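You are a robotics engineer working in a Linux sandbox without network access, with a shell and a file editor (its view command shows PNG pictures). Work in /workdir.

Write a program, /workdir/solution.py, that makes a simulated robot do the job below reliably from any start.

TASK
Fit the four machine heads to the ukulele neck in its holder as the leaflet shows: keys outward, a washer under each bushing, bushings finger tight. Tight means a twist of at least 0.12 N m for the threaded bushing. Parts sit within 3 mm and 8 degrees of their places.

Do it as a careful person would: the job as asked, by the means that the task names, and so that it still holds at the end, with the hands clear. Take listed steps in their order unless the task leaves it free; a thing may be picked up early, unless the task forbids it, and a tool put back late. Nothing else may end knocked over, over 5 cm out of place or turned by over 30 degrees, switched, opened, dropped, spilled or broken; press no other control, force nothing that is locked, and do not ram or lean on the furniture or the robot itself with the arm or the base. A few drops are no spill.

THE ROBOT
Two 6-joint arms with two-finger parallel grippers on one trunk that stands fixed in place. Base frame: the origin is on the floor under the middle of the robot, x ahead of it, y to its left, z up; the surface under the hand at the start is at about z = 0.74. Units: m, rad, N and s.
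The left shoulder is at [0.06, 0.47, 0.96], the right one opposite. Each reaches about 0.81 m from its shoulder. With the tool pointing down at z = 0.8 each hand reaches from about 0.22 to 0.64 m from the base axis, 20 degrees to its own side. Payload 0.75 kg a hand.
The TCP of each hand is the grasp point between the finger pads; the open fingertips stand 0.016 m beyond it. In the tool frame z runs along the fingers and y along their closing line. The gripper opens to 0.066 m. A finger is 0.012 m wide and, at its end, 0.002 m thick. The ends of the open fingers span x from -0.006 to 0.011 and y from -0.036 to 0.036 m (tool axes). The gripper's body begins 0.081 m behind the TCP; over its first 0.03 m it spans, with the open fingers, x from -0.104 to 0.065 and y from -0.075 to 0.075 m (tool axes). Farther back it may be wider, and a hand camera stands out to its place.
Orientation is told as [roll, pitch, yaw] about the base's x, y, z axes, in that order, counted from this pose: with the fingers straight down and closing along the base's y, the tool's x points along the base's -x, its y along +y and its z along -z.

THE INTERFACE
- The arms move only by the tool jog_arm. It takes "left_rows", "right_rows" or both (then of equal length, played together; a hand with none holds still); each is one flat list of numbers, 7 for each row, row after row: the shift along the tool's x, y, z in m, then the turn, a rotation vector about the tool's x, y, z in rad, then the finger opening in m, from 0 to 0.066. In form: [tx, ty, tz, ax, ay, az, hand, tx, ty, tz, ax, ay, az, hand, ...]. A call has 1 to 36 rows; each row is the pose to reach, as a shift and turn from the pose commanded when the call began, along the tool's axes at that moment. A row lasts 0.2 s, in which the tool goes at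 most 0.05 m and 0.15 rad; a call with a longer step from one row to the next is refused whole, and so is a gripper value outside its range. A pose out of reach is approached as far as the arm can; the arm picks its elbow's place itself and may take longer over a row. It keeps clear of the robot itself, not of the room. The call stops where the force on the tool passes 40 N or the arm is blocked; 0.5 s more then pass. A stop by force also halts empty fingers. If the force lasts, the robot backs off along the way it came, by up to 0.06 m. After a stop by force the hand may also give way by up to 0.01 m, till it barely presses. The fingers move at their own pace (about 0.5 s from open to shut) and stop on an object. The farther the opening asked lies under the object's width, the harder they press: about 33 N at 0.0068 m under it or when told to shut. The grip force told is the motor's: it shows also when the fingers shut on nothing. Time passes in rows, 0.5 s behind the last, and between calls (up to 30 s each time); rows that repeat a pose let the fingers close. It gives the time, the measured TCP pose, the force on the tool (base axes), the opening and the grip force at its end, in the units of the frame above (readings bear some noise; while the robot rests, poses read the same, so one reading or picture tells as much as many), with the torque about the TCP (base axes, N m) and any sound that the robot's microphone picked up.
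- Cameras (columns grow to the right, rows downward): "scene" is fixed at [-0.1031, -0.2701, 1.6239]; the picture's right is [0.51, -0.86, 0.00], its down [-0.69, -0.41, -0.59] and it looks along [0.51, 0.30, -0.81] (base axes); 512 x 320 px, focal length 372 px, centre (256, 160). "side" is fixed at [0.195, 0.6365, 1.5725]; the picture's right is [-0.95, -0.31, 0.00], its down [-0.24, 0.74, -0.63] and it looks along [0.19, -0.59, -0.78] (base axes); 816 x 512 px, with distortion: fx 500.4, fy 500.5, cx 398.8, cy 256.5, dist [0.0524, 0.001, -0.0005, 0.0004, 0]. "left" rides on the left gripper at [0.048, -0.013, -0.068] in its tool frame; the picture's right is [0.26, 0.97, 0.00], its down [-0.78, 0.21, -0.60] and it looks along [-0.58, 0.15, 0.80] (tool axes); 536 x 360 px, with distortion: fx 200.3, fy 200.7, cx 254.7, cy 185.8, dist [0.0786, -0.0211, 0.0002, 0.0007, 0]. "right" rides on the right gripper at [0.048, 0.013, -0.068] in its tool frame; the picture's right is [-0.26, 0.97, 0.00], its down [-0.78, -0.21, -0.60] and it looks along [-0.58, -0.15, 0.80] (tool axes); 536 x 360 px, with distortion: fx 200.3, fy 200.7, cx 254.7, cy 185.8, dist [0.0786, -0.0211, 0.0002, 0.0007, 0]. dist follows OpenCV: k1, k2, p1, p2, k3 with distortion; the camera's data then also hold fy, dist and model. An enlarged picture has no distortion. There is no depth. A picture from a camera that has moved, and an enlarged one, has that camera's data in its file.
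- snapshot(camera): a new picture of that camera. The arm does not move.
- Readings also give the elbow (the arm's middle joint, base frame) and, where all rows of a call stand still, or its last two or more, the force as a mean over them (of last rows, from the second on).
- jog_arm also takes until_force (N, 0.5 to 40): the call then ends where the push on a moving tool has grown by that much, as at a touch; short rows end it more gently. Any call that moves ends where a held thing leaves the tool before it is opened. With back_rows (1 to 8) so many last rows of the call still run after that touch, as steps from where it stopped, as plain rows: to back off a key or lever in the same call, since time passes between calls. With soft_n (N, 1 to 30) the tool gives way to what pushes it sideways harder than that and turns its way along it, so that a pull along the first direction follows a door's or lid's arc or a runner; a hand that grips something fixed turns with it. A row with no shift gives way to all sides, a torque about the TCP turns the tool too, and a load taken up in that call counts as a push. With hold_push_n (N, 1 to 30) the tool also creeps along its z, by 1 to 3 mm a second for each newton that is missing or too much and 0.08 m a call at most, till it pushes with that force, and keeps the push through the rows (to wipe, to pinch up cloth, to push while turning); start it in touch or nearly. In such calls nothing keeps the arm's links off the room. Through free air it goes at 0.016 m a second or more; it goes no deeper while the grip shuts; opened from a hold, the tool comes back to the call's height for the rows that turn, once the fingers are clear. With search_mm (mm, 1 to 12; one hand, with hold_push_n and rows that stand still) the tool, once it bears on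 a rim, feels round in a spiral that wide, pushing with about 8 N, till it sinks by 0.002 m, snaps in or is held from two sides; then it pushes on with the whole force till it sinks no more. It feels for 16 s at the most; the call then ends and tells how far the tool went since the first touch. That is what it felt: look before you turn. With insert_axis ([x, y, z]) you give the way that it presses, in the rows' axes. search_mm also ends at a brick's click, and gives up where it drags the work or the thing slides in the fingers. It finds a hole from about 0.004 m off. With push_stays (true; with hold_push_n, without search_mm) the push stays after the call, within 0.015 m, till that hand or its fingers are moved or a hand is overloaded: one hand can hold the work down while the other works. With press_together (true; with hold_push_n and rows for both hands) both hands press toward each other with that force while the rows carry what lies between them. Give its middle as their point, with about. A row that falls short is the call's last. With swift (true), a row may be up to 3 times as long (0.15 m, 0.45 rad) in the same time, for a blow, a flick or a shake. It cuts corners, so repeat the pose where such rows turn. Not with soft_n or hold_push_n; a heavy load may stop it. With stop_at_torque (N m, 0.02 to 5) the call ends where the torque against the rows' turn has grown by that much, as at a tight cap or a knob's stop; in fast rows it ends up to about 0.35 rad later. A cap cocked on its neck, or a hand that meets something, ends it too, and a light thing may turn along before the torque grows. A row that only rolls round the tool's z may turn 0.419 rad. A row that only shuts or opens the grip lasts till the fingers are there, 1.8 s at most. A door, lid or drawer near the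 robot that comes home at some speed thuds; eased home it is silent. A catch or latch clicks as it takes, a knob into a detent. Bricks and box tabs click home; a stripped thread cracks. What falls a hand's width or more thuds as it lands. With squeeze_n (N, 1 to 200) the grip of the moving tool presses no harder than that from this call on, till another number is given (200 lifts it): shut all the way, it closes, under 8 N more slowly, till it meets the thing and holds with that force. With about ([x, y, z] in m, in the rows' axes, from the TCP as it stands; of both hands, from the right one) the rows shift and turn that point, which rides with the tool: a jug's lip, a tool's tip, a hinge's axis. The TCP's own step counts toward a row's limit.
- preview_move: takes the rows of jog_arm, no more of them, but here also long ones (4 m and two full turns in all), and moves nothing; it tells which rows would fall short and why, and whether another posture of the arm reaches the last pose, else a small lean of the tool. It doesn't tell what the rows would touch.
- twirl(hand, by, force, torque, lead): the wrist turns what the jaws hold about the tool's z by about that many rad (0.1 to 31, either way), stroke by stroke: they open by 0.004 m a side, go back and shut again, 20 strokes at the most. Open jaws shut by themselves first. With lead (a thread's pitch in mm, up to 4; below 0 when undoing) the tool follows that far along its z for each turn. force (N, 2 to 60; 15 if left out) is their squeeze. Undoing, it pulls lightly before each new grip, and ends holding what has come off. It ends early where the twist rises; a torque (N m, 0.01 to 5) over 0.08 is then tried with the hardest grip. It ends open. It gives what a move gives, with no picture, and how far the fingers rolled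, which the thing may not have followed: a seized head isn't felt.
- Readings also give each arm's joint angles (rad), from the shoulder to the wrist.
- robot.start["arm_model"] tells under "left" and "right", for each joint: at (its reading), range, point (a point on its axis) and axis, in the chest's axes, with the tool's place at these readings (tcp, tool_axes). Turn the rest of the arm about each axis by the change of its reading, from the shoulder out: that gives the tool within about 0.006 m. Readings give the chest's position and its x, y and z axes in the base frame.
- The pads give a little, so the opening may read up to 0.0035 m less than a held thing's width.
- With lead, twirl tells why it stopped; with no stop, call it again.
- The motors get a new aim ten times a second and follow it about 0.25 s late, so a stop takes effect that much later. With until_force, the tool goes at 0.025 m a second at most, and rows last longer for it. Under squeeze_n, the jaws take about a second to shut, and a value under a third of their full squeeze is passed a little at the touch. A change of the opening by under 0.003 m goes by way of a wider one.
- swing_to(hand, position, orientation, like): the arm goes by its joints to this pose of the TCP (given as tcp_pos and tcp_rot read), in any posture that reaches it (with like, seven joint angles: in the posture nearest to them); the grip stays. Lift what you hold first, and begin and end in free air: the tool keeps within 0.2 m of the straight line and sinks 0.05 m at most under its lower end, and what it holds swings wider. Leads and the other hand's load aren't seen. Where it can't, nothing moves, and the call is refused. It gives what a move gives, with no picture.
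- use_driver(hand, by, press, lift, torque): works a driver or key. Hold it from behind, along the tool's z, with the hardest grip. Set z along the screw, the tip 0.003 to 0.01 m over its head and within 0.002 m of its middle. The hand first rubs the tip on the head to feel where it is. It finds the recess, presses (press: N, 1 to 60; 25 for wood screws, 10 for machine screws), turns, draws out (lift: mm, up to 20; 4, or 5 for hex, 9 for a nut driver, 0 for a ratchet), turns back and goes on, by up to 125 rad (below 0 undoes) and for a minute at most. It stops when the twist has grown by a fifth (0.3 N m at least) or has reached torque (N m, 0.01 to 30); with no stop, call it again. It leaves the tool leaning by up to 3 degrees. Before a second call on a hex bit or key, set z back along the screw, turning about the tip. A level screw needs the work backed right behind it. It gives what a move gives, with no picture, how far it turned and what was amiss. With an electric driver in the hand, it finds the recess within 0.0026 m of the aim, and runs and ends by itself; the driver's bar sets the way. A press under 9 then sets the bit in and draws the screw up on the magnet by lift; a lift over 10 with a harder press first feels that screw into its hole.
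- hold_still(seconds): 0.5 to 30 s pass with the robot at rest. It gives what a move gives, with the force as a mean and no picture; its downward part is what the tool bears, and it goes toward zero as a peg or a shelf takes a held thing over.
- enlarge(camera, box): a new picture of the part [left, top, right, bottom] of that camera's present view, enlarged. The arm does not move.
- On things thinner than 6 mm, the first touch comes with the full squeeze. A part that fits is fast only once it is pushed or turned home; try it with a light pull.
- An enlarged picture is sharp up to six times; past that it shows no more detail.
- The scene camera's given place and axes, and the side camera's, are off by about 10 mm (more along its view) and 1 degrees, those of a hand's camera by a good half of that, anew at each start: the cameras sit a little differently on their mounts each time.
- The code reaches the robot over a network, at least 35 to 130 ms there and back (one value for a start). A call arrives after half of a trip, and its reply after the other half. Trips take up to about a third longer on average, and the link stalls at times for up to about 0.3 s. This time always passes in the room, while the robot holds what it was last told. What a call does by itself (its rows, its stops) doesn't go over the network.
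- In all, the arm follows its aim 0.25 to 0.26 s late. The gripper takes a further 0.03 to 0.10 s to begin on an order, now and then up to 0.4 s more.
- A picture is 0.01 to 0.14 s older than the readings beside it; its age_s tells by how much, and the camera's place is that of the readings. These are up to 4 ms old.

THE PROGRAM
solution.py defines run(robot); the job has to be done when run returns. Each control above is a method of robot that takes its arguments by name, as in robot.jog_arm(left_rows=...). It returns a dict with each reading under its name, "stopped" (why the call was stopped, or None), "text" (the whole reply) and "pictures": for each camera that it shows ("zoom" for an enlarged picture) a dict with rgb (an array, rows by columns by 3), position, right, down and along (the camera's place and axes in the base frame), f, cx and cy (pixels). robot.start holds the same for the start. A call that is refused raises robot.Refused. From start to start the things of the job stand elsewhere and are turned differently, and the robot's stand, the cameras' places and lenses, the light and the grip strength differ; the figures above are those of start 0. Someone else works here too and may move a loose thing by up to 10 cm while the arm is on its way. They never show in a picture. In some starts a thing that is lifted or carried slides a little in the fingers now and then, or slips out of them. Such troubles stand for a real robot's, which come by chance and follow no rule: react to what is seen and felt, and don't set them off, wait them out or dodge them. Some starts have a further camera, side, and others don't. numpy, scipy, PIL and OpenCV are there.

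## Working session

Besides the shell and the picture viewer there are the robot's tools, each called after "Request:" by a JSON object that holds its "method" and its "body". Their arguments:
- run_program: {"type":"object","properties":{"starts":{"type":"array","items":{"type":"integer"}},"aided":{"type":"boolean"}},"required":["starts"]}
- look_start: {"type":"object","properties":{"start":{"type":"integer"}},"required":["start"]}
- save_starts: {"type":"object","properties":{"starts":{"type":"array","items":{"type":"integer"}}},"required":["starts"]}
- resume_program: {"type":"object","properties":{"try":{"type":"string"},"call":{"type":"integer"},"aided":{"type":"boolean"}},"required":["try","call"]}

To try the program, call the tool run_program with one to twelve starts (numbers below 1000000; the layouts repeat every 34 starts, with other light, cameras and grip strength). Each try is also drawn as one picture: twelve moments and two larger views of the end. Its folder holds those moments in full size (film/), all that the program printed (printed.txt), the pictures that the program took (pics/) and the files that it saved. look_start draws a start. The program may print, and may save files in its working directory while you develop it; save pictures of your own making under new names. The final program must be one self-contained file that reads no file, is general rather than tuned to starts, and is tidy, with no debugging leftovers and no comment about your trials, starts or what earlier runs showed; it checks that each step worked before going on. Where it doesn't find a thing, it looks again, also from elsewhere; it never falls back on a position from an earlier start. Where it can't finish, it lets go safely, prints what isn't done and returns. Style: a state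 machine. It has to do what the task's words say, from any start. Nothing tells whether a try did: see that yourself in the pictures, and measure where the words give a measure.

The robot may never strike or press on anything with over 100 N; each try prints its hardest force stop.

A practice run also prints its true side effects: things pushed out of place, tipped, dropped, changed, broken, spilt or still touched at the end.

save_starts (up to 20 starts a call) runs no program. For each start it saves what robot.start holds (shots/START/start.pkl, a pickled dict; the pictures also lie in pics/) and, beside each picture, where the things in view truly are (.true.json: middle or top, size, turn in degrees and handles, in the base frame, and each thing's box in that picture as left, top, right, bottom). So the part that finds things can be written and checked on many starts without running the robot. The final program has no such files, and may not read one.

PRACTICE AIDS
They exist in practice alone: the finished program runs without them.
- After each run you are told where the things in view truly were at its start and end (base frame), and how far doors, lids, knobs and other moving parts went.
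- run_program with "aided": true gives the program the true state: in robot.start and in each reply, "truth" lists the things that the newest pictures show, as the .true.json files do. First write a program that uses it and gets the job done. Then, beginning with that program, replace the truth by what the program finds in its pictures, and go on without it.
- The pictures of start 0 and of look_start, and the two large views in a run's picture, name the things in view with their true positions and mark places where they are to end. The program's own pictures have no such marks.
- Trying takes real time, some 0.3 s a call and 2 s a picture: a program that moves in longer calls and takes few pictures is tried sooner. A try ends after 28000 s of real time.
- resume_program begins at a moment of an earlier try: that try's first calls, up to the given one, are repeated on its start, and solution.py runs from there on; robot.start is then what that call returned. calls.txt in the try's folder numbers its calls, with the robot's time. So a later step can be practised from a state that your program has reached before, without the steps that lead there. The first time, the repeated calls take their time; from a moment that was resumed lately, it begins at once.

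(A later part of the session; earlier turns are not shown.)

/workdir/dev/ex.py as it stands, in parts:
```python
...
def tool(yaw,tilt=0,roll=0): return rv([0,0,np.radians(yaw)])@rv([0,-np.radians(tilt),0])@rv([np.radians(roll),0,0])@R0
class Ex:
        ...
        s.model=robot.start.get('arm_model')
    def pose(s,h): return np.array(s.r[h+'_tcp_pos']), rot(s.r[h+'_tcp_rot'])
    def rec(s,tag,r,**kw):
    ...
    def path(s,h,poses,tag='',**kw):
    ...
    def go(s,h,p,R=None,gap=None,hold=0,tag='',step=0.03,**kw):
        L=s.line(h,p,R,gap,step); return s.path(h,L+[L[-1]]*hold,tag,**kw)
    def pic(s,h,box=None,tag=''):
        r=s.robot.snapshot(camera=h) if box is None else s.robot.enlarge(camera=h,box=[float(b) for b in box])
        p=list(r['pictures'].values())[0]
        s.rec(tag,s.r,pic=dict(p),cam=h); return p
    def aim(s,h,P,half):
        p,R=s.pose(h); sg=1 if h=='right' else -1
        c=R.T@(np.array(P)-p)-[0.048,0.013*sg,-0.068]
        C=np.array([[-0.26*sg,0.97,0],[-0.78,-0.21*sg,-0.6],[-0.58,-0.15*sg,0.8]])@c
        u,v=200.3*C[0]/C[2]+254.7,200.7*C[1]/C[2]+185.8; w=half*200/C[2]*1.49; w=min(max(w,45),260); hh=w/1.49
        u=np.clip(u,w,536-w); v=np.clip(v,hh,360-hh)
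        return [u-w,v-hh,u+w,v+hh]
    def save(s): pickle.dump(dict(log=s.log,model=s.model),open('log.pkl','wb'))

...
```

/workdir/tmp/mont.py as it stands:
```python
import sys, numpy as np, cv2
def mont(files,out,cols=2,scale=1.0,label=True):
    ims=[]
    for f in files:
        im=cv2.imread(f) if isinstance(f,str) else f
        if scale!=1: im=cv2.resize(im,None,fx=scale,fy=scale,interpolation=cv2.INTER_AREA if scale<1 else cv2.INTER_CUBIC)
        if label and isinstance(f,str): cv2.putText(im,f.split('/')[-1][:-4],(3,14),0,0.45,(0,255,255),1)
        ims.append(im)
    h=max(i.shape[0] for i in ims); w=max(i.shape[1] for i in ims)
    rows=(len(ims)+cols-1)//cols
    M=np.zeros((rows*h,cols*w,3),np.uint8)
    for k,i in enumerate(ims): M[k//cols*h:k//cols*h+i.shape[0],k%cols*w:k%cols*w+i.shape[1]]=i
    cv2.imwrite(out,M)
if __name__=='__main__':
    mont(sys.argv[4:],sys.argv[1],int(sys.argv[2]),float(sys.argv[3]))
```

Request:
{"method": "run_program", "body": {"starts": [0,3,6,14]}}

```text
start 0: the program ran to its end; ended at 121 s after 118 calls; force stops 0; side effects: none; picture: runs/006_start0/film.png
truly, at the start (base frame, m): machine head middle [0.552, -0.104, 0.765], turned -102.0 degrees; machine head middle [0.383, 0.256, 0.765], turned 158.0 degrees; machine head middle [0.485, -0.185, 0.765], turned -84.0 degrees; machine head middle [0.467, -0.115, 0.765], turned -118.0 degrees; bass ukulele neck middle [0.294, 0.169, 0.754], turned -89.0 degrees; washer middle [0.265, -0.133, 0.759], turned -90.0 degrees; washer middle [0.265, -0.178, 0.759], turned -90.0 degrees; washer middle [0.265, -0.223, 0.759], turned -90.0 degrees; washer middle [0.265, -0.268, 0.759], turned -90.0 degrees; threaded bushing middle [0.534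, -0.233, 0.747], turned 40.0 degrees; threaded bushing middle [0.553, -0.181, 0.747], turned 40.0 degrees; threaded bushing middle [0.208, -0.115, 0.747], turned -159.0 degrees; threaded bushing middle [0.382, -0.086, 0.747], turned -115.0 degrees; washer board middle [0.29, -0.2, 0.749], turned -90.0 degrees
truly, at the end (base frame, m): machine head middle [0.552, -0.104, 0.765], turned -102.0 degrees; machine head middle [0.383, 0.256, 0.765], turned 158.0 degrees; machine head middle [0.485, -0.185, 0.765], turned -84.0 degrees; machine head middle [0.467, -0.115, 0.765], turned -118.0 degrees; bass ukulele neck middle [0.294, 0.169, 0.754], turned -89.0 degrees; washer middle [0.265, -0.133, 0.759], turned -90.0 degrees; washer middle [0.265, -0.178, 0.759], turned -90.0 degrees; washer middle [0.265, -0.223, 0.759], turned -90.0 degrees; washer middle [0.265, -0.268, 0.759], turned -90.0 degrees; threaded bushing middle [0.534, -0.233, 0.747], turned 40.0 degrees; threaded bushing middle [0.553, -0.181, 0.747], turned 40.0 degrees; threaded bushing middle [0.208, -0.115, 0.747], turned -159.0 degrees; threaded bushing middle [0.382, -0.086, 0.747], turned -115.0 degrees; washer board middle [0.29, -0.2, 0.749], turned -90.0 degrees; leaflet middle [0.705, 0.165, 0.873], turned -105.0 degrees; control knob middle [0.28, 0.5, 0.758], turned -90.0 degrees

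start 3: the program ran to its end; ended at 122 s after 118 calls; force stops 0; side effects: none; picture: runs/006_start3/film.png
truly, at the start (base frame, m): machine head middle [0.395, -0.065, 0.765], turned 102.0 degrees; machine head middle [0.56, -0.092, 0.765], turned 151.0 degrees; machine head middle [0.457, -0.135, 0.765], turned 111.0 degrees; machine head middle [0.419, -0.217, 0.765], turned 43.0 degrees; bass ukulele neck middle [0.267, 0.272, 0.754], turned -83.0 degrees; washer middle [0.265, -0.083, 0.759], turned -90.0 degrees; washer middle [0.265, -0.128, 0.759], turned -90.0 degrees; washer middle [0.265, -0.173, 0.759], turned -90.0 degrees; washer middle [0.265, -0.218, 0.759], turned -90.0 degrees; threaded bushing middle [0.391, -0.124, 0.749], turned -108.0 degrees; threaded bushing middle [0.503, -0.059, 0.747], turned -141.0 degrees; threaded bushing middle [0.21, -0.13, 0.747], turned -22.0 degrees; threaded bushing middle [0.498, -0.228, 0.747], turned 106.0 degrees; washer board middle [0.29, -0.15, 0.749], turned -90.0 degrees; leaflet middle [0.733, 0.086, 0.873], turned -98.0 degrees
truly, at the end (base frame, m): machine head middle [0.395, -0.065, 0.765], turned 102.0 degrees; machine head middle [0.56, -0.092, 0.765], turned 151.0 degrees; machine head middle [0.457, -0.135, 0.765], turned 111.0 degrees; machine head middle [0.419, -0.217, 0.765], turned 43.0 degrees; bass ukulele neck middle [0.267, 0.272, 0.754], turned -83.0 degrees; washer middle [0.265, -0.083, 0.759], turned -90.0 degrees; washer middle [0.265, -0.128, 0.759], turned -90.0 degrees; washer middle [0.265, -0.173, 0.759], turned -90.0 degrees; washer middle [0.265, -0.218, 0.759], turned -90.0 degrees; threaded bushing middle [0.391, -0.124, 0.749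], turned -108.0 degrees; threaded bushing middle [0.503, -0.059, 0.747], turned -141.0 degrees; threaded bushing middle [0.21, -0.13, 0.747], turned -22.0 degrees; threaded bushing middle [0.498, -0.228, 0.747], turned 106.0 degrees; washer board middle [0.29, -0.15, 0.749], turned -90.0 degrees; leaflet middle [0.733, 0.086, 0.873], turned -98.0 degrees; control knob middle [0.28, 0.55, 0.758], turned -90.0 degrees

start 6: the program ran to its end; ended at 130 s after 118 calls; force stops 0; side effects: none; picture: runs/006_start6/film.png
truly, at the start (base frame, m): machine head middle [0.635, -0.206, 0.765], turned -104.0 degrees; machine head middle [0.376, -0.279, 0.765], turned 11.0 degrees; machine head middle [0.42, -0.115, 0.765], turned -50.0 degrees; machine head middle [0.514, -0.139, 0.765], turned -112.0 degrees; bass ukulele neck middle [0.274, 0.182, 0.754], turned -91.0 degrees; washer middle [0.258, -0.112, 0.759], turned -96.0 degrees; washer middle [0.253, -0.157, 0.759], turned -96.0 degrees; washer middle [0.249, -0.202, 0.759], turned -96.0 degrees; washer middle [0.244, -0.246, 0.759], turned -96.0 degrees; threaded bushing middle [0.656, -0.268, 0.747], turned 124.0 degrees; threaded bushing middle [0.356, 0.134, 0.747], turned -52.0 degrees; threaded bushing middle [0.474, -0.198, 0.747], turned 57.0 degrees; threaded bushing middle [0.565, -0.215, 0.747], turned 18.0 degrees; washer board middle [0.276, -0.182, 0.749], turned -96.0 degrees; leaflet middle [0.7, 0.081, 0.873], turned -101.0 degrees
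truly, at the end (base frame, m): machine head middle [0.635, -0.206, 0.765], turned -104.0 degrees; machine head middle [0.376, -0.279, 0.765], turned 11.0 degrees; machine head middle [0.42, -0.115, 0.765], turned -50.0 degrees; machine head middle [0.514, -0.139, 0.765], turned -112.0 degrees; bass ukulele neck middle [0.274, 0.182, 0.754], turned -91.0 degrees; washer middle [0.258, -0.112, 0.759], turned -96.0 degrees; washer middle [0.253, -0.157, 0.759], turned -96.0 degrees; washer middle [0.249, -0.202, 0.759], turned -96.0 degrees; washer middle [0.244, -0.246, 0.759], turned -96.0 degrees; threaded bushing middle [0.656, -0.268, 0.747], turned 124.0 degrees; threaded bushing middle [0.356, 0.134, 0.747], turned -52.0 degrees; threaded bushing middle [0.474, -0.198, 0.747], turned 57.0 degrees; threaded bushing middle [0.565, -0.215, 0.747], turned 18.0 degrees; washer board middle [0.276, -0.182, 0.749], turned -96.0 degrees; control knob middle [0.28, 0.5, 0.758], turned -90.0 degrees; control knob middle [0.35, 0.5, 0.758], turned -90.0 degrees

start 14: the program ran to its end; ended at 129 s after 118 calls; force stops 0; side effects: none; picture: runs/006_start14/film.png
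truly, at the start (base frame, m): machine head middle [0.632, -0.237, 0.765], turned -172.0 degrees; machine head middle [0.539, -0.174, 0.765], turned -90.0 degrees; machine head middle [0.503, -0.274, 0.765], turned 112.0 degrees; machine head middle [0.407, -0.158, 0.765], turned 163.0 degrees; bass ukulele neck middle [0.3, 0.221, 0.754], turned -86.0 degrees; washer middle [0.265, -0.133, 0.759], turned -90.0 degrees; washer middle [0.265, -0.178, 0.759], turned -90.0 degrees; washer middle [0.265, -0.223, 0.759], turned -90.0 degrees; washer middle [0.265, -0.268, 0.759], turned -90.0 degrees; threaded bushing middle [0.545, -0.103, 0.747], turned -142.0 degrees; threaded bushing middle [0.392, -0.292, 0.747], turned -171.0 degrees; threaded bushing middle [0.291, -0.042, 0.747], turned 36.0 degrees; threaded bushing middle [0.247, -0.053, 0.747], turned -104.0 degrees; washer board middle [0.29, -0.2, 0.749], turned -90.0 degrees; leaflet middle [0.743, 0.1, 0.873], turned -94.0 degrees
truly, at the end (base frame, m): machine head middle [0.632, -0.237, 0.765], turned -172.0 degrees; machine head middle [0.539, -0.174, 0.765], turned -90.0 degrees; machine head middle [0.503, -0.274, 0.765], turned 112.0 degrees; machine head middle [0.407, -0.158, 0.765], turned 163.0 degrees; bass ukulele neck middle [0.3, 0.221, 0.754], turned -86.0 degrees; washer middle [0.265, -0.133, 0.759], turned -90.0 degrees; washer middle [0.265, -0.178, 0.759], turned -90.0 degrees; washer middle [0.265, -0.223, 0.759], turned -90.0 degrees; washer middle [0.265, -0.268, 0.759], turned -90.0 degrees; threaded bushing middle [0.545, -0.103, 0.747], turned -142.0 degrees; threaded bushing middle [0.392, -0.292, 0.747], turned -171.0 degrees; threaded bushing middle [0.291, -0.042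, 0.747], turned 36.0 degrees; threaded bushing middle [0.247, -0.053, 0.747], turned -104.0 degrees; control knob middle [0.28, 0.5, 0.758], turned -90.0 degrees; control knob middle [0.35, 0.5, 0.758], turned -90.0 degrees; leaflet middle [0.743, 0.1, 0.873], turned -94.0 degrees
```

```bash
cd /workdir; d=$(ls -d runs/*start0 | tail -1); echo $d; python3 tmp/mont.py tmp/m.png 3 1 $(ls $d/pics/*zoom.png | head -9)
```

```text
runs/006_start0
```

View /workdir/tmp/m.png

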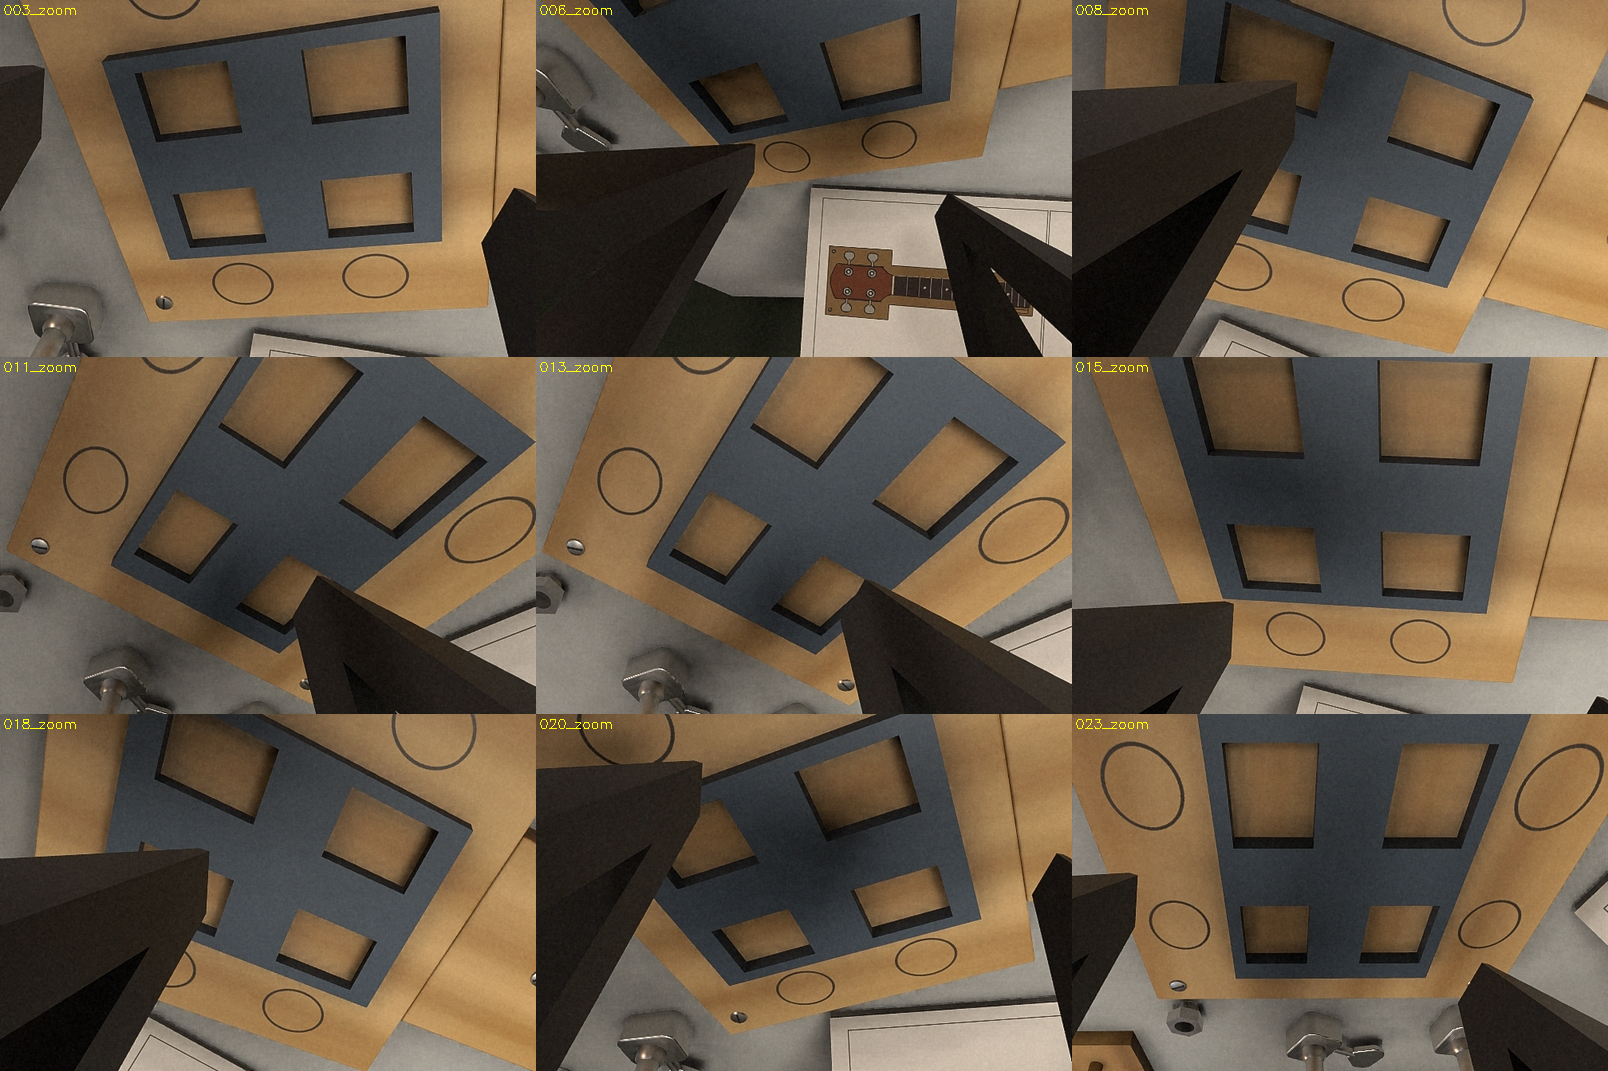

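```bash
cd /workdir; cat > tmp/bp.py <<'EOF'
import json,numpy as np
np.set_printoptions(suppress=True,linewidth=200,precision=1)
def bp(f,uv,z):
    c=json.load(open(f)); uv=np.array(uv,float)
    r=np.outer((uv[:,0]-c['cx'])/c['f'],c['right'])+np.outer((uv[:,1]-c['cy'])/c['f'],c['down'])+c['along']
    return (c['position']+r*((z-c['position'][2])/r[:,2])[:,None])*1000
f='runs/002_start0/pics/006_zoom.json'
N=bp(f,[(324,149),(473,186),(404,344),(246,301)],0.766); c=N.mean(0); u=N[0]+N[1]-N[2]-N[3]; u/=np.linalg.norm(u); B=np.array([u,np.cross([0,0,1],u)]).T
print(c,u)
L=lambda P:(P-c)@B
print('nest',L(N))
print('pockets',L(bp(f,[(325,164),(370,175),(350,220),(304,208),(412,186),(458,197),(440,242),(393,231),(285,242),(332,254),(311,301),(263,288),(374,266),(421,277),(402,326),(353,313)],0.766)))
print('plate',L(bp(f,[(269,108),(560,181),(470,404),(156,316),(224,335),(399,383)],0.762)))
print('circles',L(bp(f,[(269,181),(228,259),(495,240),(459,322),(282,126),(532,190),(279,424),(246,183)],0.762)))
print('holes',L(bp(f,[(641,274),(732,297),(706,383),(612,359),(626,273),(656,275)],0.762)))
print('head',L(bp(f,[(622,227),(657,222),(694,222),(724,230),(755,247),(777,265),(727,441),(682,462),(587,421),(569,386),(600,300)],0.762)))
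f='runs/002_start0/pics/009_zoom.json'
print('tail',L(bp(f,[(142,312),(361,383),(339,151),(300,0),(530,0)],0.758)))
print('cheeks',L(bp(f,[(153,266),(200,174),(215,178),(168,271),(347,330),(387,233),(371,229),(332,325)],0.79)))
print('neck',L(bp(f,[(597,429),(733,471),(749,0)],0.768)))
EOF
python3 tmp/bp.py
```

```text
[461.9  16.5 766. ] [-0. -1.  0.]
nest [[ 52.3  40.2]
 [ 52.2 -40.2]
 [-52.7 -40.5]
 [-51.9  40.5]]
pockets [[ 42.9  36. ]
 [ 43.   11.7]
 [ 11.8  10.8]
 [ 12.   35.4]
 [ 42.6 -11. ]
 [ 42.9 -35.3]
 [ 12.3 -36.3]
 [ 11.7 -11.9]
 [-11.5  36.3]
 [-11.5  11.6]
 [-42.1  10.8]
 [-41.9  35.8]
 [-12.2 -10.6]
 [-11.6 -34.7]
 [-42.8 -36. ]
 [-42.7 -11. ]]
plate [[ 73.8  79.3]
 [ 72.5 -79.9]
 [-73.3 -80.4]
 [-71.1  79.8]
 [-71.6  44.2]
 [-72.2 -44.9]]
circles [[  26.5   60.4]
 [ -27.4   60.5]
 [  25.1  -60.7]
 [ -29.1  -60.1]
 [  64.    68.1]
 [  62.3  -68.2]
 [-111.7    0. ]
 [  21.6   71. ]]
holes [[  26.8 -135.3]
 [  26.7 -181.1]
 [ -27.2 -182. ]
 [ -27.5 -136.1]
 [  25.1 -128.1]
 [  28.5 -142.4]]
head [[  52.9 -118.2]
 [  61.5 -133.9]
 [  67.2 -151.4]
 [  66.8 -167. ]
 [  60.9 -184.2]
 [  53.1 -197.2]
 [ -56.2 -199.5]
 [ -73.9 -182.8]
 [ -65.6 -135.1]
 [ -49.  -121.3]
 [   5.  -120.8]]
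tail [[-385.8   46.3]
 [-384.7  -46.1]
 [-300.1    1.7]
 [-241.4   46.7]
 [-210.7  -47. ]]
cheeks [[-377.6   38.4]
 [-338.4   38.5]
 [-338.1   32.2]
 [-377.6   32.1]
 [-377.4  -41.7]
 [-337.9  -40.5]
 [-338.3  -34.1]
 [-377.4  -35.6]]
neck [[-376.  -139.2]
 [-374.8 -191.9]
 [-186.8 -137.9]]
```

```bash
cd /workdir; cat > dev/v0.py <<'EOF'
"""measuring tools (development only)"""
import numpy as np, cv2, pickle, glob
from scipy.spatial.transform import Rotation as Rot
np.set_printoptions(suppress=True,linewidth=200,precision=2)
def rv(w): return cv2.Rodrigues(np.array(w,float))[0]
def lg(R): return Rot.from_matrix(R).as_rotvec()
def T(R=np.eye(3),p=(0,0,0)):
    M=np.eye(4); M[:3,:3]=R; M[:3,3]=p; return M
def inv(M): return T(M[:3,:3].T,-M[:3,:3].T@M[:3,3])
def ap(M,P): return np.asarray(P)@M[:3,:3].T+M[:3,3]
def ex6(x): return T(rv(x[3:6]),x[:3])
def lg6(M): return np.r_[M[:3,3],lg(M[:3,:3])]
def toolT(r,h): return T(Rot.from_euler('xyz',r[h+'_tcp_rot']).as_matrix()@np.diag([-1.,1,-1]),r[h+'_tcp_pos'])
class View:
    def __init__(s,p):
        s.rgb=p['rgb']; s.f,s.cx,s.cy=p['f'],p['cx'],p['cy']
        u,_,v=np.linalg.svd(np.array([p['right'],p['down'],p['along']]).T); s.T=T(u@v,p['position'])
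        s.im=cv2.GaussianBlur(np.log(s.rgb.astype(np.float32)+12),(0,0),0.8); s.h,s.w=s.rgb.shape[:2]
    def px(s,P): return np.stack([s.f*P[...,0]/P[...,2]+s.cx-.5,s.f*P[...,1]/P[...,2]+s.cy-.5],-1)
    def find(s,uv,n,reach):
        k=np.arange(-reach-1,reach+1.01,0.5); t=n[:,::-1]*[1,-1]
        pr=0
        for o in(-1.5,0,1.5):
            g=(uv[:,None]+n[:,None]*k[:,None]+t[:,None]*o).astype(np.float32)
            pr=pr+cv2.remap(s.im,g[...,0],g[...,1],cv2.INTER_LINEAR,borderMode=cv2.BORDER_REPLICATE)/3
        d=np.linalg.norm(pr[:,2:]-pr[:,:-2],axis=2); k=k[1:-1]
        pk=(d[:,1:-1]>=d[:,2:])&(d[:,1:-1]>d[:,:-2]); w=pk*np.minimum(d[:,1:-1],0.15)*np.exp(-(k[1:-1]/reach)**2)
        i=w.argmax(1)+1; j=np.arange(len(i)); a,b,c=d[j,i-1],d[j,i],d[j,i+1]
        return k[i]+0.25*(a-c)/np.minimum(a-2*b+c,-1e-6), b*(w.max(1)>0)
def seg(a,b,n):
    t=((np.arange(n)+.5)/n*0.9+0.05)[:,None]; a=np.array(a,float); b=np.array(b,float)
    return np.c_[a+(b-a)*t,np.tile((b-a)/np.linalg.norm(b-a),(n,1))]
def poly(P,z,n): return np.vstack([seg([*P[i],z],[*P[(i+1)%len(P)],z],n) for i in range(len(P))])
def rect(cx,cy,a,b): return [(cx-a,cy-b),(cx+a,cy-b),(cx+a,cy+b),(cx-a,cy+b)]
def circ(cx,cy,r,z,n):
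    a=np.arange(n)*2*np.pi/n; return np.c_[cx+r*np.cos(a),cy+r*np.sin(a),np.full(n,z),-np.sin(a),np.cos(a),0*a]
def proj(v,M,S):
    uv=v.px(ap(M,S[:,:3])); d=v.px(ap(M,S[:,:3]+S[:,3:6]*1e-4))-uv; d/=np.linalg.norm(d,axis=1)[:,None]+1e-12
    return uv,d[:,::-1]*[1,-1]
def inside(v,uv,m=4): return (uv[:,0]>m)&(uv[:,1]>m)&(uv[:,0]<v.w-m)&(uv[:,1]<v.h-m)
def fit(v,M,S,reaches,prior=1e-3):
    for reach in reaches:
        uv,n=proj(v,M,S); ok=inside(v,uv)&(ap(M,S[:,:3])[:,2]>0.01); s=S[ok]; uv=uv[ok]; n=n[ok]
        if len(s)<10: return M,0
        off,st=v.find(uv,n,reach); tg=(uv*n).sum(1)+off
        for it in range(4):
            res=lambda X:(v.px(ap(X,s[:,:3]))*n).sum(1)-tg
            r=res(M); J=np.array([(res(M@ex6(np.eye(6)[i]*1e-5))-r)/1e-5 for i in range(6)]).T
            w=(st>0.04)/(1+(r/(reach*0.5**it*0.5+0.2))**2)**2
            M=M@ex6(-np.linalg.solve((J.T*w)@J+np.diag([1e4]*3+[100]*3)*prior*reach**2,(J.T*w)@r))
    return M,((abs(r)<0.7)&(st>0.04)).sum()
def draw(v,M,S,col=(0,255,0),im=None,k=1):
    im=cv2.resize(v.rgb[...,::-1].copy(),None,fx=k,fy=k,interpolation=cv2.INTER_CUBIC) if im is None else im
    P=ap(M,S[:,:3])
    for u in v.px(P[P[:,2]>0.005]):
        if abs(u).max()<3000: cv2.circle(im,(int((u[0]+.5)*k*16-8),int((u[1]+.5)*k*16-8)),12,col,-1,cv2.LINE_AA,4)
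    return im
EOF
cat > tmp/nest2.py <<'EOF'
import sys; sys.path[:0]=['/workdir/dev','/workdir/tmp']
from v0 import *
from mont import mont
def model(p):
    a,b,px,py,pa,pb=p[:6]
    return np.vstack([poly(rect(0,0,a,b),0,20)]+[poly(rect(i*px,j*py,pa,pb),0,8) for i in(-1,1) for j in(-1,1)])
p=np.array([52,40,27,23,15.4,12.4])/1000; S=model(p)
out={}
for s,N in {0:[0.462,0.0165],3:[0.45,0.07],6:[0.44,0.01],14:[0.455,0.02]}.items():
    D=pickle.load(open(f'runs/006_start{s}/log.pkl','rb')); res=[]; ims=[]
    W={h:T(rv([0,0,-np.pi/2]),[*N,0.766]) for h in('left','right')}; first={'left':1,'right':1}
    for l in D['log']:
        if 'pic' not in l: continue
        v=View(l['pic']); h=l['cam']
        im=v.im; blue=((im[...,2]-im[...,0])>0.12).astype(np.float32); wood=((im[...,0]-im[...,2])>0.4).astype(np.float32); sc=cv2.GaussianBlur(blue-wood,(0,0),2)
        g=np.mgrid[-62:62:3.,-50:50:3.].reshape(2,-1).T/1000; ins=(abs(g)<p[:2]).all(1)&~(abs(abs(g)-p[2:4])<p[4:6]).all(1); G=np.c_[g,0*g[:,0]]
        best=(-1e9,)
        for yaw in np.radians(np.arange(-14,15,3.5) if first[h] else [-3,0,3]):
          for dz in (-.01,0,.01):
            for dx in np.arange(-24,25,3)/1000:
                M=inv(v.T)@W[h]@T(rv([0,0,yaw]),[dx,0,dz]); dy=np.arange(-24,25,3)/1000
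                uv=v.px(ap(M,G[None]+dy[:,None,None]*[0,1,0])).astype(np.float32)
                q=cv2.remap(sc,uv[...,0],uv[...,1],cv2.INTER_NEAREST)@(ins*2-1.); i=q.argmax()
                if q[i]>best[0]: best=(q[i],M@T(p=[0,dy[i],0]))
        M,n=fit(v,best[1],S,[12,10,8,6,4,3,2,2,1.5,1.5])
        if n>80: W[h]=T(rv([0,0,lg((v.T@M)[:3,:3])[2]]),(v.T@M)[:3,3]); first[h]=0
        res.append((l,M,n)); ims.append(draw(v,M,S))
    print(s,[r[2] for r in res]); out[s]=(D['model'],res)
    if s==0: mont(ims[:12],'tmp/m.png',4,0.75)
pickle.dump(out,open('tmp/nestfits.pkl','wb'))
EOF
time python3 tmp/nest2.py
```

```text
0 [np.int64(168), np.int64(91), np.int64(138), np.int64(145), np.int64(139), np.int64(154), np.int64(143), np.int64(154), np.int64(144), np.int64(158), np.int64(160), np.int64(154), np.int64(136), np.int64(149), np.int64(150), np.int64(158), np.int64(103), np.int64(148), np.int64(150), np.int64(139), np.int64(132), np.int64(164), np.int64(156), np.int64(104), np.int64(159), np.int64(149), np.int64(143), np.int64(131), np.int64(138), np.int64(136), np.int64(167), np.int64(156), np.int64(153), np.int64(168), np.int64(166), np.int64(137), np.int64(144), np.int64(168), np.int64(133), np.int64(141), np.int64(137), np.int64(140), np.int64(144), np.int64(157), np.int64(164), np.int64(130), np.int64(132), np.int64(121), np.int64(167), np.int64(149), np.int64(158), np.int64(156), np.int64(124), np.int64(158), np.int64(132), np.int64(153), np.int64(151)]
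3 [np.int64(112), np.int64(156), np.int64(153), np.int64(110), np.int64(155), np.int64(162), np.int64(148), np.int64(121), np.int64(117), np.int64(121), np.int64(155), np.int64(156), np.int64(79), np.int64(161), np.int64(162), np.int64(133), np.int64(167), np.int64(123), np.int64(160), np.int64(123), np.int64(164), np.int64(168), np.int64(153), np.int64(182), np.int64(85), np.int64(153), np.int64(174), np.int64(170), np.int64(128), np.int64(143), np.int64(110), np.int64(162), np.int64(144), np.int64(150), np.int64(149), np.int64(148), np.int64(181), np.int64(110), np.int64(162), np.int64(82), np.int64(103), np.int64(140), np.int64(162), np.int64(172), np.int64(116), np.int64(173), np.int64(175), np.int64(110), np.int64(109), np.int64(93), np.int64(169), np.int64(181), np.int64(177), np.int64(75), np.int64(100), np.int64(113), np.int64(119)]
6 [np.int64(168), np.int64(144), np.int64(123), np.int64(178), np.int64(180), np.int64(125), np.int64(167), np.int64(98), np.int64(167), np.int64(167), np.int64(138), np.int64(165), np.int64(158), np.int64(166), np.int64(166), np.int64(162), np.int64(110), np.int64(136), np.int64(147), np.int64(143), np.int64(178), np.int64(102), np.int64(116), np.int64(140), np.int64(138), np.int64(165), np.int64(105), np.int64(159), np.int64(129), np.int64(135), np.int64(107), np.int64(155), np.int64(115), np.int64(133), np.int64(146), np.int64(173), np.int64(130), np.int64(92), np.int64(146), np.int64(128), np.int64(158), np.int64(124), np.int64(112), np.int64(158), np.int64(104), np.int64(90), np.int64(85), np.int64(170), np.int64(135), np.int64(68), np.int64(109), np.int64(118), np.int64(136), np.int64(160), np.int64(165), np.int64(100), np.int64(118)]
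14 [np.int64(152), np.int64(102), np.int64(139), np.int64(164), np.int64(165), np.int64(165), np.int64(140), np.int64(167), np.int64(113), np.int64(67), np.int64(134), np.int64(133), np.int64(136), np.int64(160), np.int64(167), np.int64(156), np.int64(142), np.int64(135), np.int64(161), np.int64(159), np.int64(148), np.int64(101), np.int64(168), np.int64(65), np.int64(118), np.int64(124), np.int64(137), np.int64(154), np.int64(135), np.int64(136), np.int64(154), np.int64(171), np.int64(153), np.int64(128), np.int64(129), np.int64(154), np.int64(164), np.int64(83), np.int64(181), np.int64(120), np.int64(162), np.int64(167), np.int64(148), np.int64(132), np.int64(130), np.int64(112), np.int64(161), np.int64(106), np.int64(172), np.int64(125), np.int64(168), np.int64(161), np.int64(151), np.int64(115), np.int64(93), np.int64(185), np.int64(117)]
real	0m19.249s
user	0m18.631s
sys	0m0.541s
```

View /workdir/tmp/m.png

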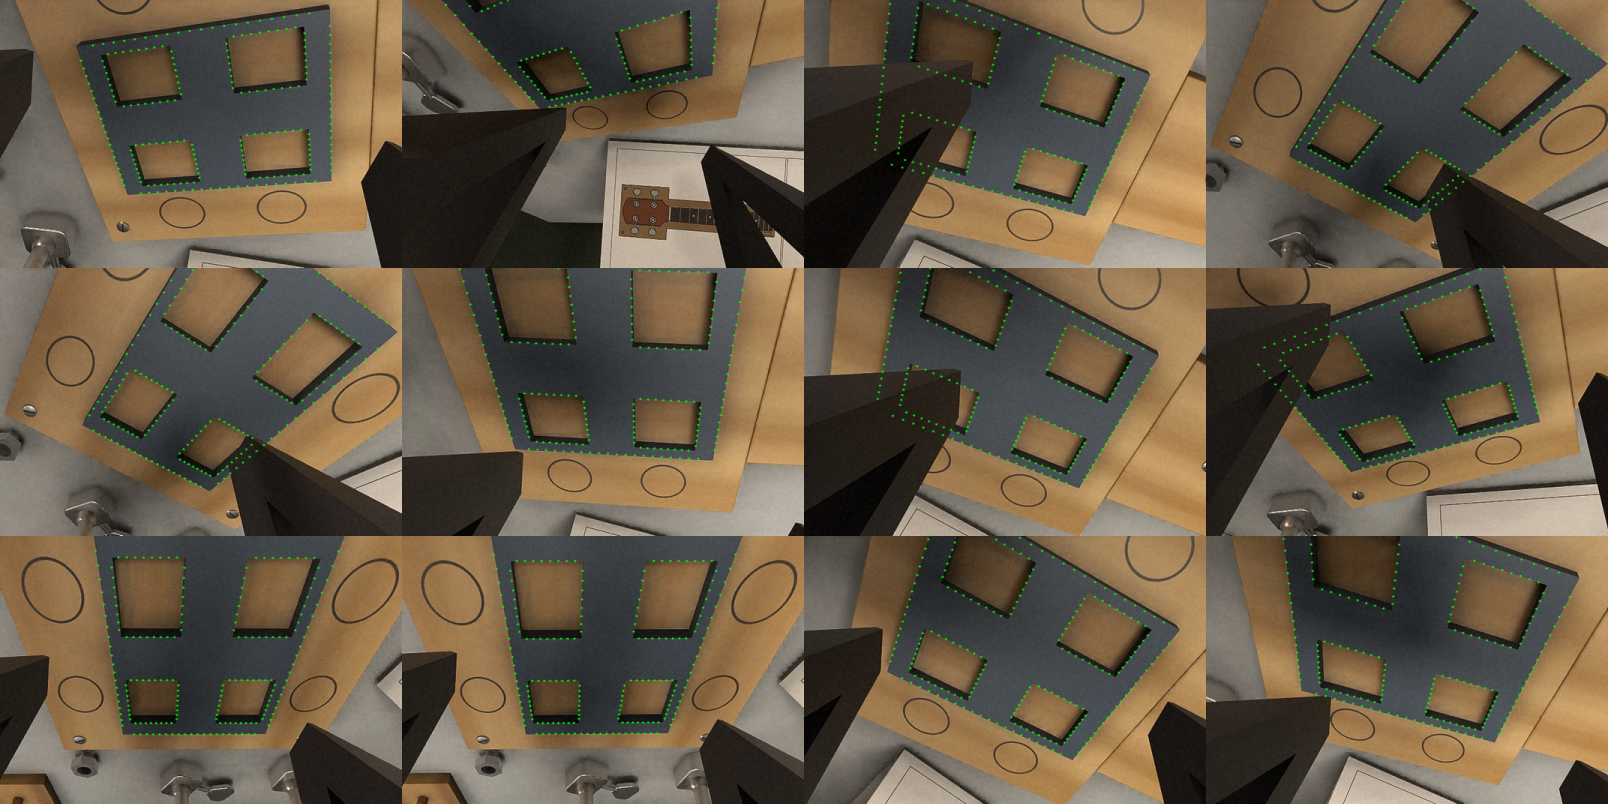

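```bash
cd /workdir; cat > solution.py <<'EOF'
import sys; sys.path.insert(0,'/workdir/dev')
from ex import *
def run(robot):
    e=Ex(robot)
    home={'left':([0.3,0.33,1.0],tool(-20)),'right':([0.3,-0.35,1.0],tool(20))}
    def look(h,N,yaw,el,dist,half,tag,off=15):
        # camera sees N at angle el from vertical, off degrees from the tool axis
        R=tool(yaw,el-off); sg=1 if h=='right' else -1
        d=R@np.array([-np.sin(np.radians(off)),-0.15*sg,np.cos(np.radians(off))])
        P=np.array(N)-d*dist-R@[0.048,0.013*sg,-0.068]
        assert P[2]>0.81,(P,tag)
        e.go(h,P,R,hold=2,tag='move'); e.pic(h,e.aim(h,N,half),tag=tag)
    e.go('left',*home['left']); h='right'
    for N,half,tag in (([0.467,-0.115,0.76],0.04,'head'),([0.382,-0.086,0.747],0.022,'bush'),([0.265,-0.133,0.759],0.035,'washer')):
        for yaw,el,d in ((40,5,.16),(-10,20,.16),(90,25,.16),(40,45,.2),(-20,50,.22),(100,50,.22),(150,30,.18),(-60,35,.19)):
            look(h,N,yaw,el,d,half,tag,off=18)
    for yaw,el,d in ((40,5,.22),(-10,25,.22),(90,25,.22)): look(h,[0.29,-0.2,0.75],yaw,el,d,0.11,'board')
    e.go(h,[0.45,-0.2,0.9],tool(0,-20))
    for hh in ('right','left'):
        if hh=='left': e.go('right',*home['right']); e.go('left',[0.45,0.2,0.88],tool(-90,0))
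        for g in (0.066,0.05,0.035,0.02,0.01,0.0):
            e.go(hh,e.cmd[hh][0],gap=g,hold=4); e.pic(hh,[0,0,536,360],tag='fing'); e.pic(hh,[160,100,350,228],tag='fing')
        e.go(hh,e.cmd[hh][0],gap=0.066,hold=3)
    h='left'
    for N,half,tag in (([0.296,0.01,0.76],0.07,'hstock'),([0.294,0.15,0.76],0.1,'neckmid'),([0.29,0.33,0.76],0.08,'heel'),([0.462,0.37,0.77],0.06,'cradle'),([0.462,0.017,0.76],0.1,'holder')):
        for yaw,el,d in ((-45,5,.17),(-110,30,.19),(0,35,.2),(20,55,.25)):
            look(h,N,yaw,el,d,half,tag,off=18)
    e.save()
EOF
cat >> dev/v0.py <<'EOF'

def unit(v): v=np.asarray(v,float); return v/(np.linalg.norm(v,axis=-1,keepdims=True)+1e-12)
def ring(r,n=20,c=(0,0),a0=0): a=a0+np.arange(n)*2*np.pi/n; return np.c_[c[0]+r*np.cos(a),c[1]+r*np.sin(a)]
def rrect(a,b,r,c=(0,0)):
    return np.array([(c[0]+sx*(a-r)+r*np.cos(t),c[1]+sy*(b-r)+r*np.sin(t)) for k,(sx,sy) in enumerate(((1,1),(-1,1),(-1,-1),(1,-1))) for t in np.linspace(0,np.pi/2,5)+k*np.pi/2])
def at(P,z): return np.c_[np.array(P,float),np.full(len(P),z)]
class Loft:
    def __init__(s,lo,up,holes=(),rims='lu'):
        s.lo,s.up,s.holes,s.rims=lo,up,holes,rims
        s.side=unit(np.cross(np.roll(lo,-1,0)-lo,up-lo)); s.top=unit(np.cross(up-up.mean(0),np.roll(up,-1,0)-up.mean(0)).sum(0))
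        s.N=np.vstack([s.side,s.top,-s.top]); s.d=(s.N*np.vstack([lo,up[0],lo[0]])).sum(1)
    def edges(s,hole=False):
        n=len(s.lo); sd=-s.side if hole else s.side; E=[]; o=np.ones((n,1))
        if 'u' in s.rims: E.append(np.c_[s.up,np.roll(s.up,-1,0),sd,o*s.top,0*o])
        if 'l' in s.rims: E.append(np.c_[s.lo,np.roll(s.lo,-1,0),sd,-o*s.top,0*o])
        if not hole: E.append(np.c_[s.lo,s.up,sd,np.roll(sd,1,0),(sd*np.roll(sd,1,0)).sum(1)>0.85])
        return np.vstack(E+[h.edges(True) for h in s.holes])
    def span(s,P,D):
        a=D@s.N.T; t=(s.d-P@s.N.T)/np.where(abs(a)<1e-12,1e-12,a)
        return np.where(a<0,t,-9).max(1),np.where(a>=0,t,9).min(1)
    def hides(s,P,C):
        a,b=s.span(P,C-P); a=np.maximum(a,0); hid=(a+1e-3<b)&(a<1)
        for h in s.holes:
            c,d=h.span(P,C-P); hid&=~((c<a+1e-3)&(d>b-1e-3))
        return hid
def prism(P,z0,z1,holes=(),rims='lu',top=None): return Loft(at(P,z0),at(P if top is None else top,z1),holes,rims)
class Shape:
    def __init__(s,solids,step,counts=None,lines=None):
        s.solids=solids; E=np.vstack([x.edges() for x in solids]+([lines] if lines is not None else [])); L=np.linalg.norm(E[:,3:6]-E[:,:3],axis=1)
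        s.counts=np.maximum(1,np.round(L/step)).astype(int) if counts is None else counts
        i=np.repeat(np.arange(len(E)),s.counts); t=np.concatenate([(np.arange(c)+.5)/c for c in s.counts])[:,None]; E=E[i]
        s.S=np.c_[E[:,:3]+(E[:,3:6]-E[:,:3])*t,unit(E[:,3:6]-E[:,:3])]; s.n1,s.n2,s.smooth=E[:,6:9],E[:,9:12],E[:,12]>0
    def seen(s,M):
        C=inv(M)[:3,3]; P=s.S[:,:3]; a=((C-P)*s.n1).sum(1)>0; b=((C-P)*s.n2).sum(1)>0
        ok=np.where(s.smooth,a^b,a|b); i=np.flatnonzero(ok); Q=P[i]+1.5e-4*unit(s.n1[i]+s.n2[i])
        for x in s.solids: ok[i[x.hides(Q,C)]]=False
        return ok
def lines(P,closed=True):
    Q=np.roll(P,-1,0); E=np.c_[P,Q,np.tile([0,0,1,0,0,1,0],(len(P),1))]; return E if closed else E[:-1]
def ba(make,p,views,Ms,reaches,fixed=(),extra=None,dark=0):
    """make(p,counts)->Shape. optimise shape and all poses"""
    p=np.array(p,float); sh=make(p,None); cnt=sh.counts; Ms=list(Ms); free=[i for i in range(len(p)) if i not in fixed]
    for reach in reaches:
        sh=make(p,cnt); dS=[(make(p+np.eye(len(p))[i]*1e-2,cnt).S[:,:3]-sh.S[:,:3])/1e-2 for i in free]
        H=np.eye(len(free))*reach*3.; g=np.zeros(len(free)); keep=[]; tot=0; good=0
        for k,(v,M) in enumerate(zip(views,Ms)):
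            uv,n=proj(v,M,sh.S); ok=sh.seen(M)&inside(v,uv)&(ap(M,sh.S[:,:3])[:,2]>0.01)
            P=sh.S[ok,:3]; uv=uv[ok]; n=n[ok]; off,st=v.find(uv,n,reach); f=lambda X,Q:((v.px(ap(X,Q))-uv)*n).sum(1)
            J=np.array([f(M@ex6(np.eye(6)[i]*1e-5),P)/1e-5 for i in range(6)]).T; K=np.array([f(M,P+d[ok]*1e-2)/1e-2 for d in dS]).T
            w=(st>0.04)/(1+(off/(0.5*reach))**2)**2; tot+=len(w); good+=((abs(off)<0.7)&(st>0.04)).sum()
            A=np.linalg.inv((J.T*w)@J+np.diag([1e4]*3+[extra or 100]*3)*1e-2*reach**2); B=(J.T*w)@K; b=(J.T*w)@off
            H+=(K.T*w)@K-B.T@A@B; g+=(K.T*w)@off-B.T@A@b; keep.append((A,B,b))
        dp=np.linalg.solve(H,g); p[free]+=dp
        Ms=[M@ex6(A@(b-B@dp)) for M,(A,B,b) in zip(Ms,keep)]
    print('good',good,'of',tot); return p,Ms,make(p,cnt)
EOF
cat > tmp/nest3.py <<'EOF'
import sys; sys.path[:0]=['/workdir/dev','/workdir/tmp']
from v0 import *
from mont import mont
out=pickle.load(open('tmp/nestfits.pkl','rb'))
def make(p,cnt):
    a,b,px,py,pa,pb,t,A,B,cy,r1,r2,A2,cx=p/1000
    return Shape([prism(rect(0,0,a,b),-t,0,[prism(rect(i*px,j*py,pa,pb),-t,0) for i in(-1,1) for j in(-1,1)]),prism(rect((A-A2)/2,0,(A+A2)/2,B),-t-.018,-t,rims='u')],0.004,cnt,
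       np.vstack([lines(at(ring(r,24,(i*cx,j*cy)),-t)) for i in(-1,1) for j in (-1,1) for r in (r1,r2)]))
p=[52,40,27,23,15.4,12.4,5,73,80,60.4,11.6,10.6,72,27]
R=[r for s in out for r in out[s][1] if r[2]>110][::2]
V=[View(r[0]['pic']) for r in R]
p,Ms,sh=ba(make,p,V,[r[1] for r in R],[5,4,3,3,2,2,2,1.5,1.5,1.5,1.5],fixed=[2]); print(p)
mont([draw(v,M,sh.S[sh.seen(M)]) for v,M in list(zip(V,Ms))[:6]],'tmp/m.png',3,1)
o2={}
for s in out:
    o2[s]=[]
    for l,M,n in out[s][1]:
        v=View(l['pic']); 
        for k in range(2): M,n=fit(v,M,sh.S[sh.seen(M)],[4,3,2,1.5,1.5])
        o2[s].append((l['cam'],l['r'],v.T,M,n,l['cmd']))
    o2[s]=(out[s][0],o2[s])
pickle.dump(o2,open('tmp/nestposes.pkl','wb'))
EOF
time python3 tmp/nest3.py
```

```text
good 37003 of 46492
[52.01 40.54 27.   23.02 15.36 12.38  5.8  74.44 79.47 60.25 11.86 11.74 70.34 27.02]
real	0m9.352s
user	0m9.195s
sys	0m0.273s
```

Request:
{"method": "run_program", "body": {"starts": [0]}}

```text
start 0: the program ran to its end; ended at 134 s after 136 calls; force stops 0; side effects: none; picture: runs/007_start0/film.png
truly, at the start (base frame, m): machine head middle [0.552, -0.104, 0.765], turned -102.0 degrees; machine head middle [0.383, 0.256, 0.765], turned 158.0 degrees; machine head middle [0.485, -0.185, 0.765], turned -84.0 degrees; machine head middle [0.467, -0.115, 0.765], turned -118.0 degrees; bass ukulele neck middle [0.294, 0.169, 0.754], turned -89.0 degrees; washer middle [0.265, -0.133, 0.759], turned -90.0 degrees; washer middle [0.265, -0.178, 0.759], turned -90.0 degrees; washer middle [0.265, -0.223, 0.759], turned -90.0 degrees; washer middle [0.265, -0.268, 0.759], turned -90.0 degrees; threaded bushing middle [0.534, -0.233, 0.747], turned 40.0 degrees; threaded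 bushing middle [0.553, -0.181, 0.747], turned 40.0 degrees; threaded bushing middle [0.208, -0.115, 0.747], turned -159.0 degrees; threaded bushing middle [0.382, -0.086, 0.747], turned -115.0 degrees; washer board middle [0.29, -0.2, 0.749], turned -90.0 degrees
truly, at the end (base frame, m): machine head middle [0.552, -0.104, 0.765], turned -102.0 degrees; machine head middle [0.383, 0.256, 0.765], turned 158.0 degrees; machine head middle [0.485, -0.185, 0.765], turned -84.0 degrees; machine head middle [0.467, -0.115, 0.765], turned -118.0 degrees; bass ukulele neck middle [0.294, 0.169, 0.754], turned -89.0 degrees; washer middle [0.265, -0.133, 0.759], turned -90.0 degrees; washer middle [0.265, -0.178, 0.759], turned -90.0 degrees; washer middle [0.265, -0.223, 0.759], turned -90.0 degrees; washer middle [0.265, -0.268, 0.759], turned -90.0 degrees; threaded bushing middle [0.534, -0.233, 0.747], turned 40.0 degrees; threaded bushing middle [0.553, -0.181, 0.747], turned 40.0 degrees; threaded bushing middle [0.208, -0.115, 0.747], turned -159.0 degrees; threaded bushing middle [0.382, -0.086, 0.747], turned -115.0 degrees; washer board middle [0.29, -0.2, 0.749], turned -90.0 degrees; leaflet middle [0.705, 0.165, 0.873], turned -105.0 degrees
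move stopped in row 9 (left hand): the arm was blocked (hand on the other arm); the commanded pose is now the measured one
```

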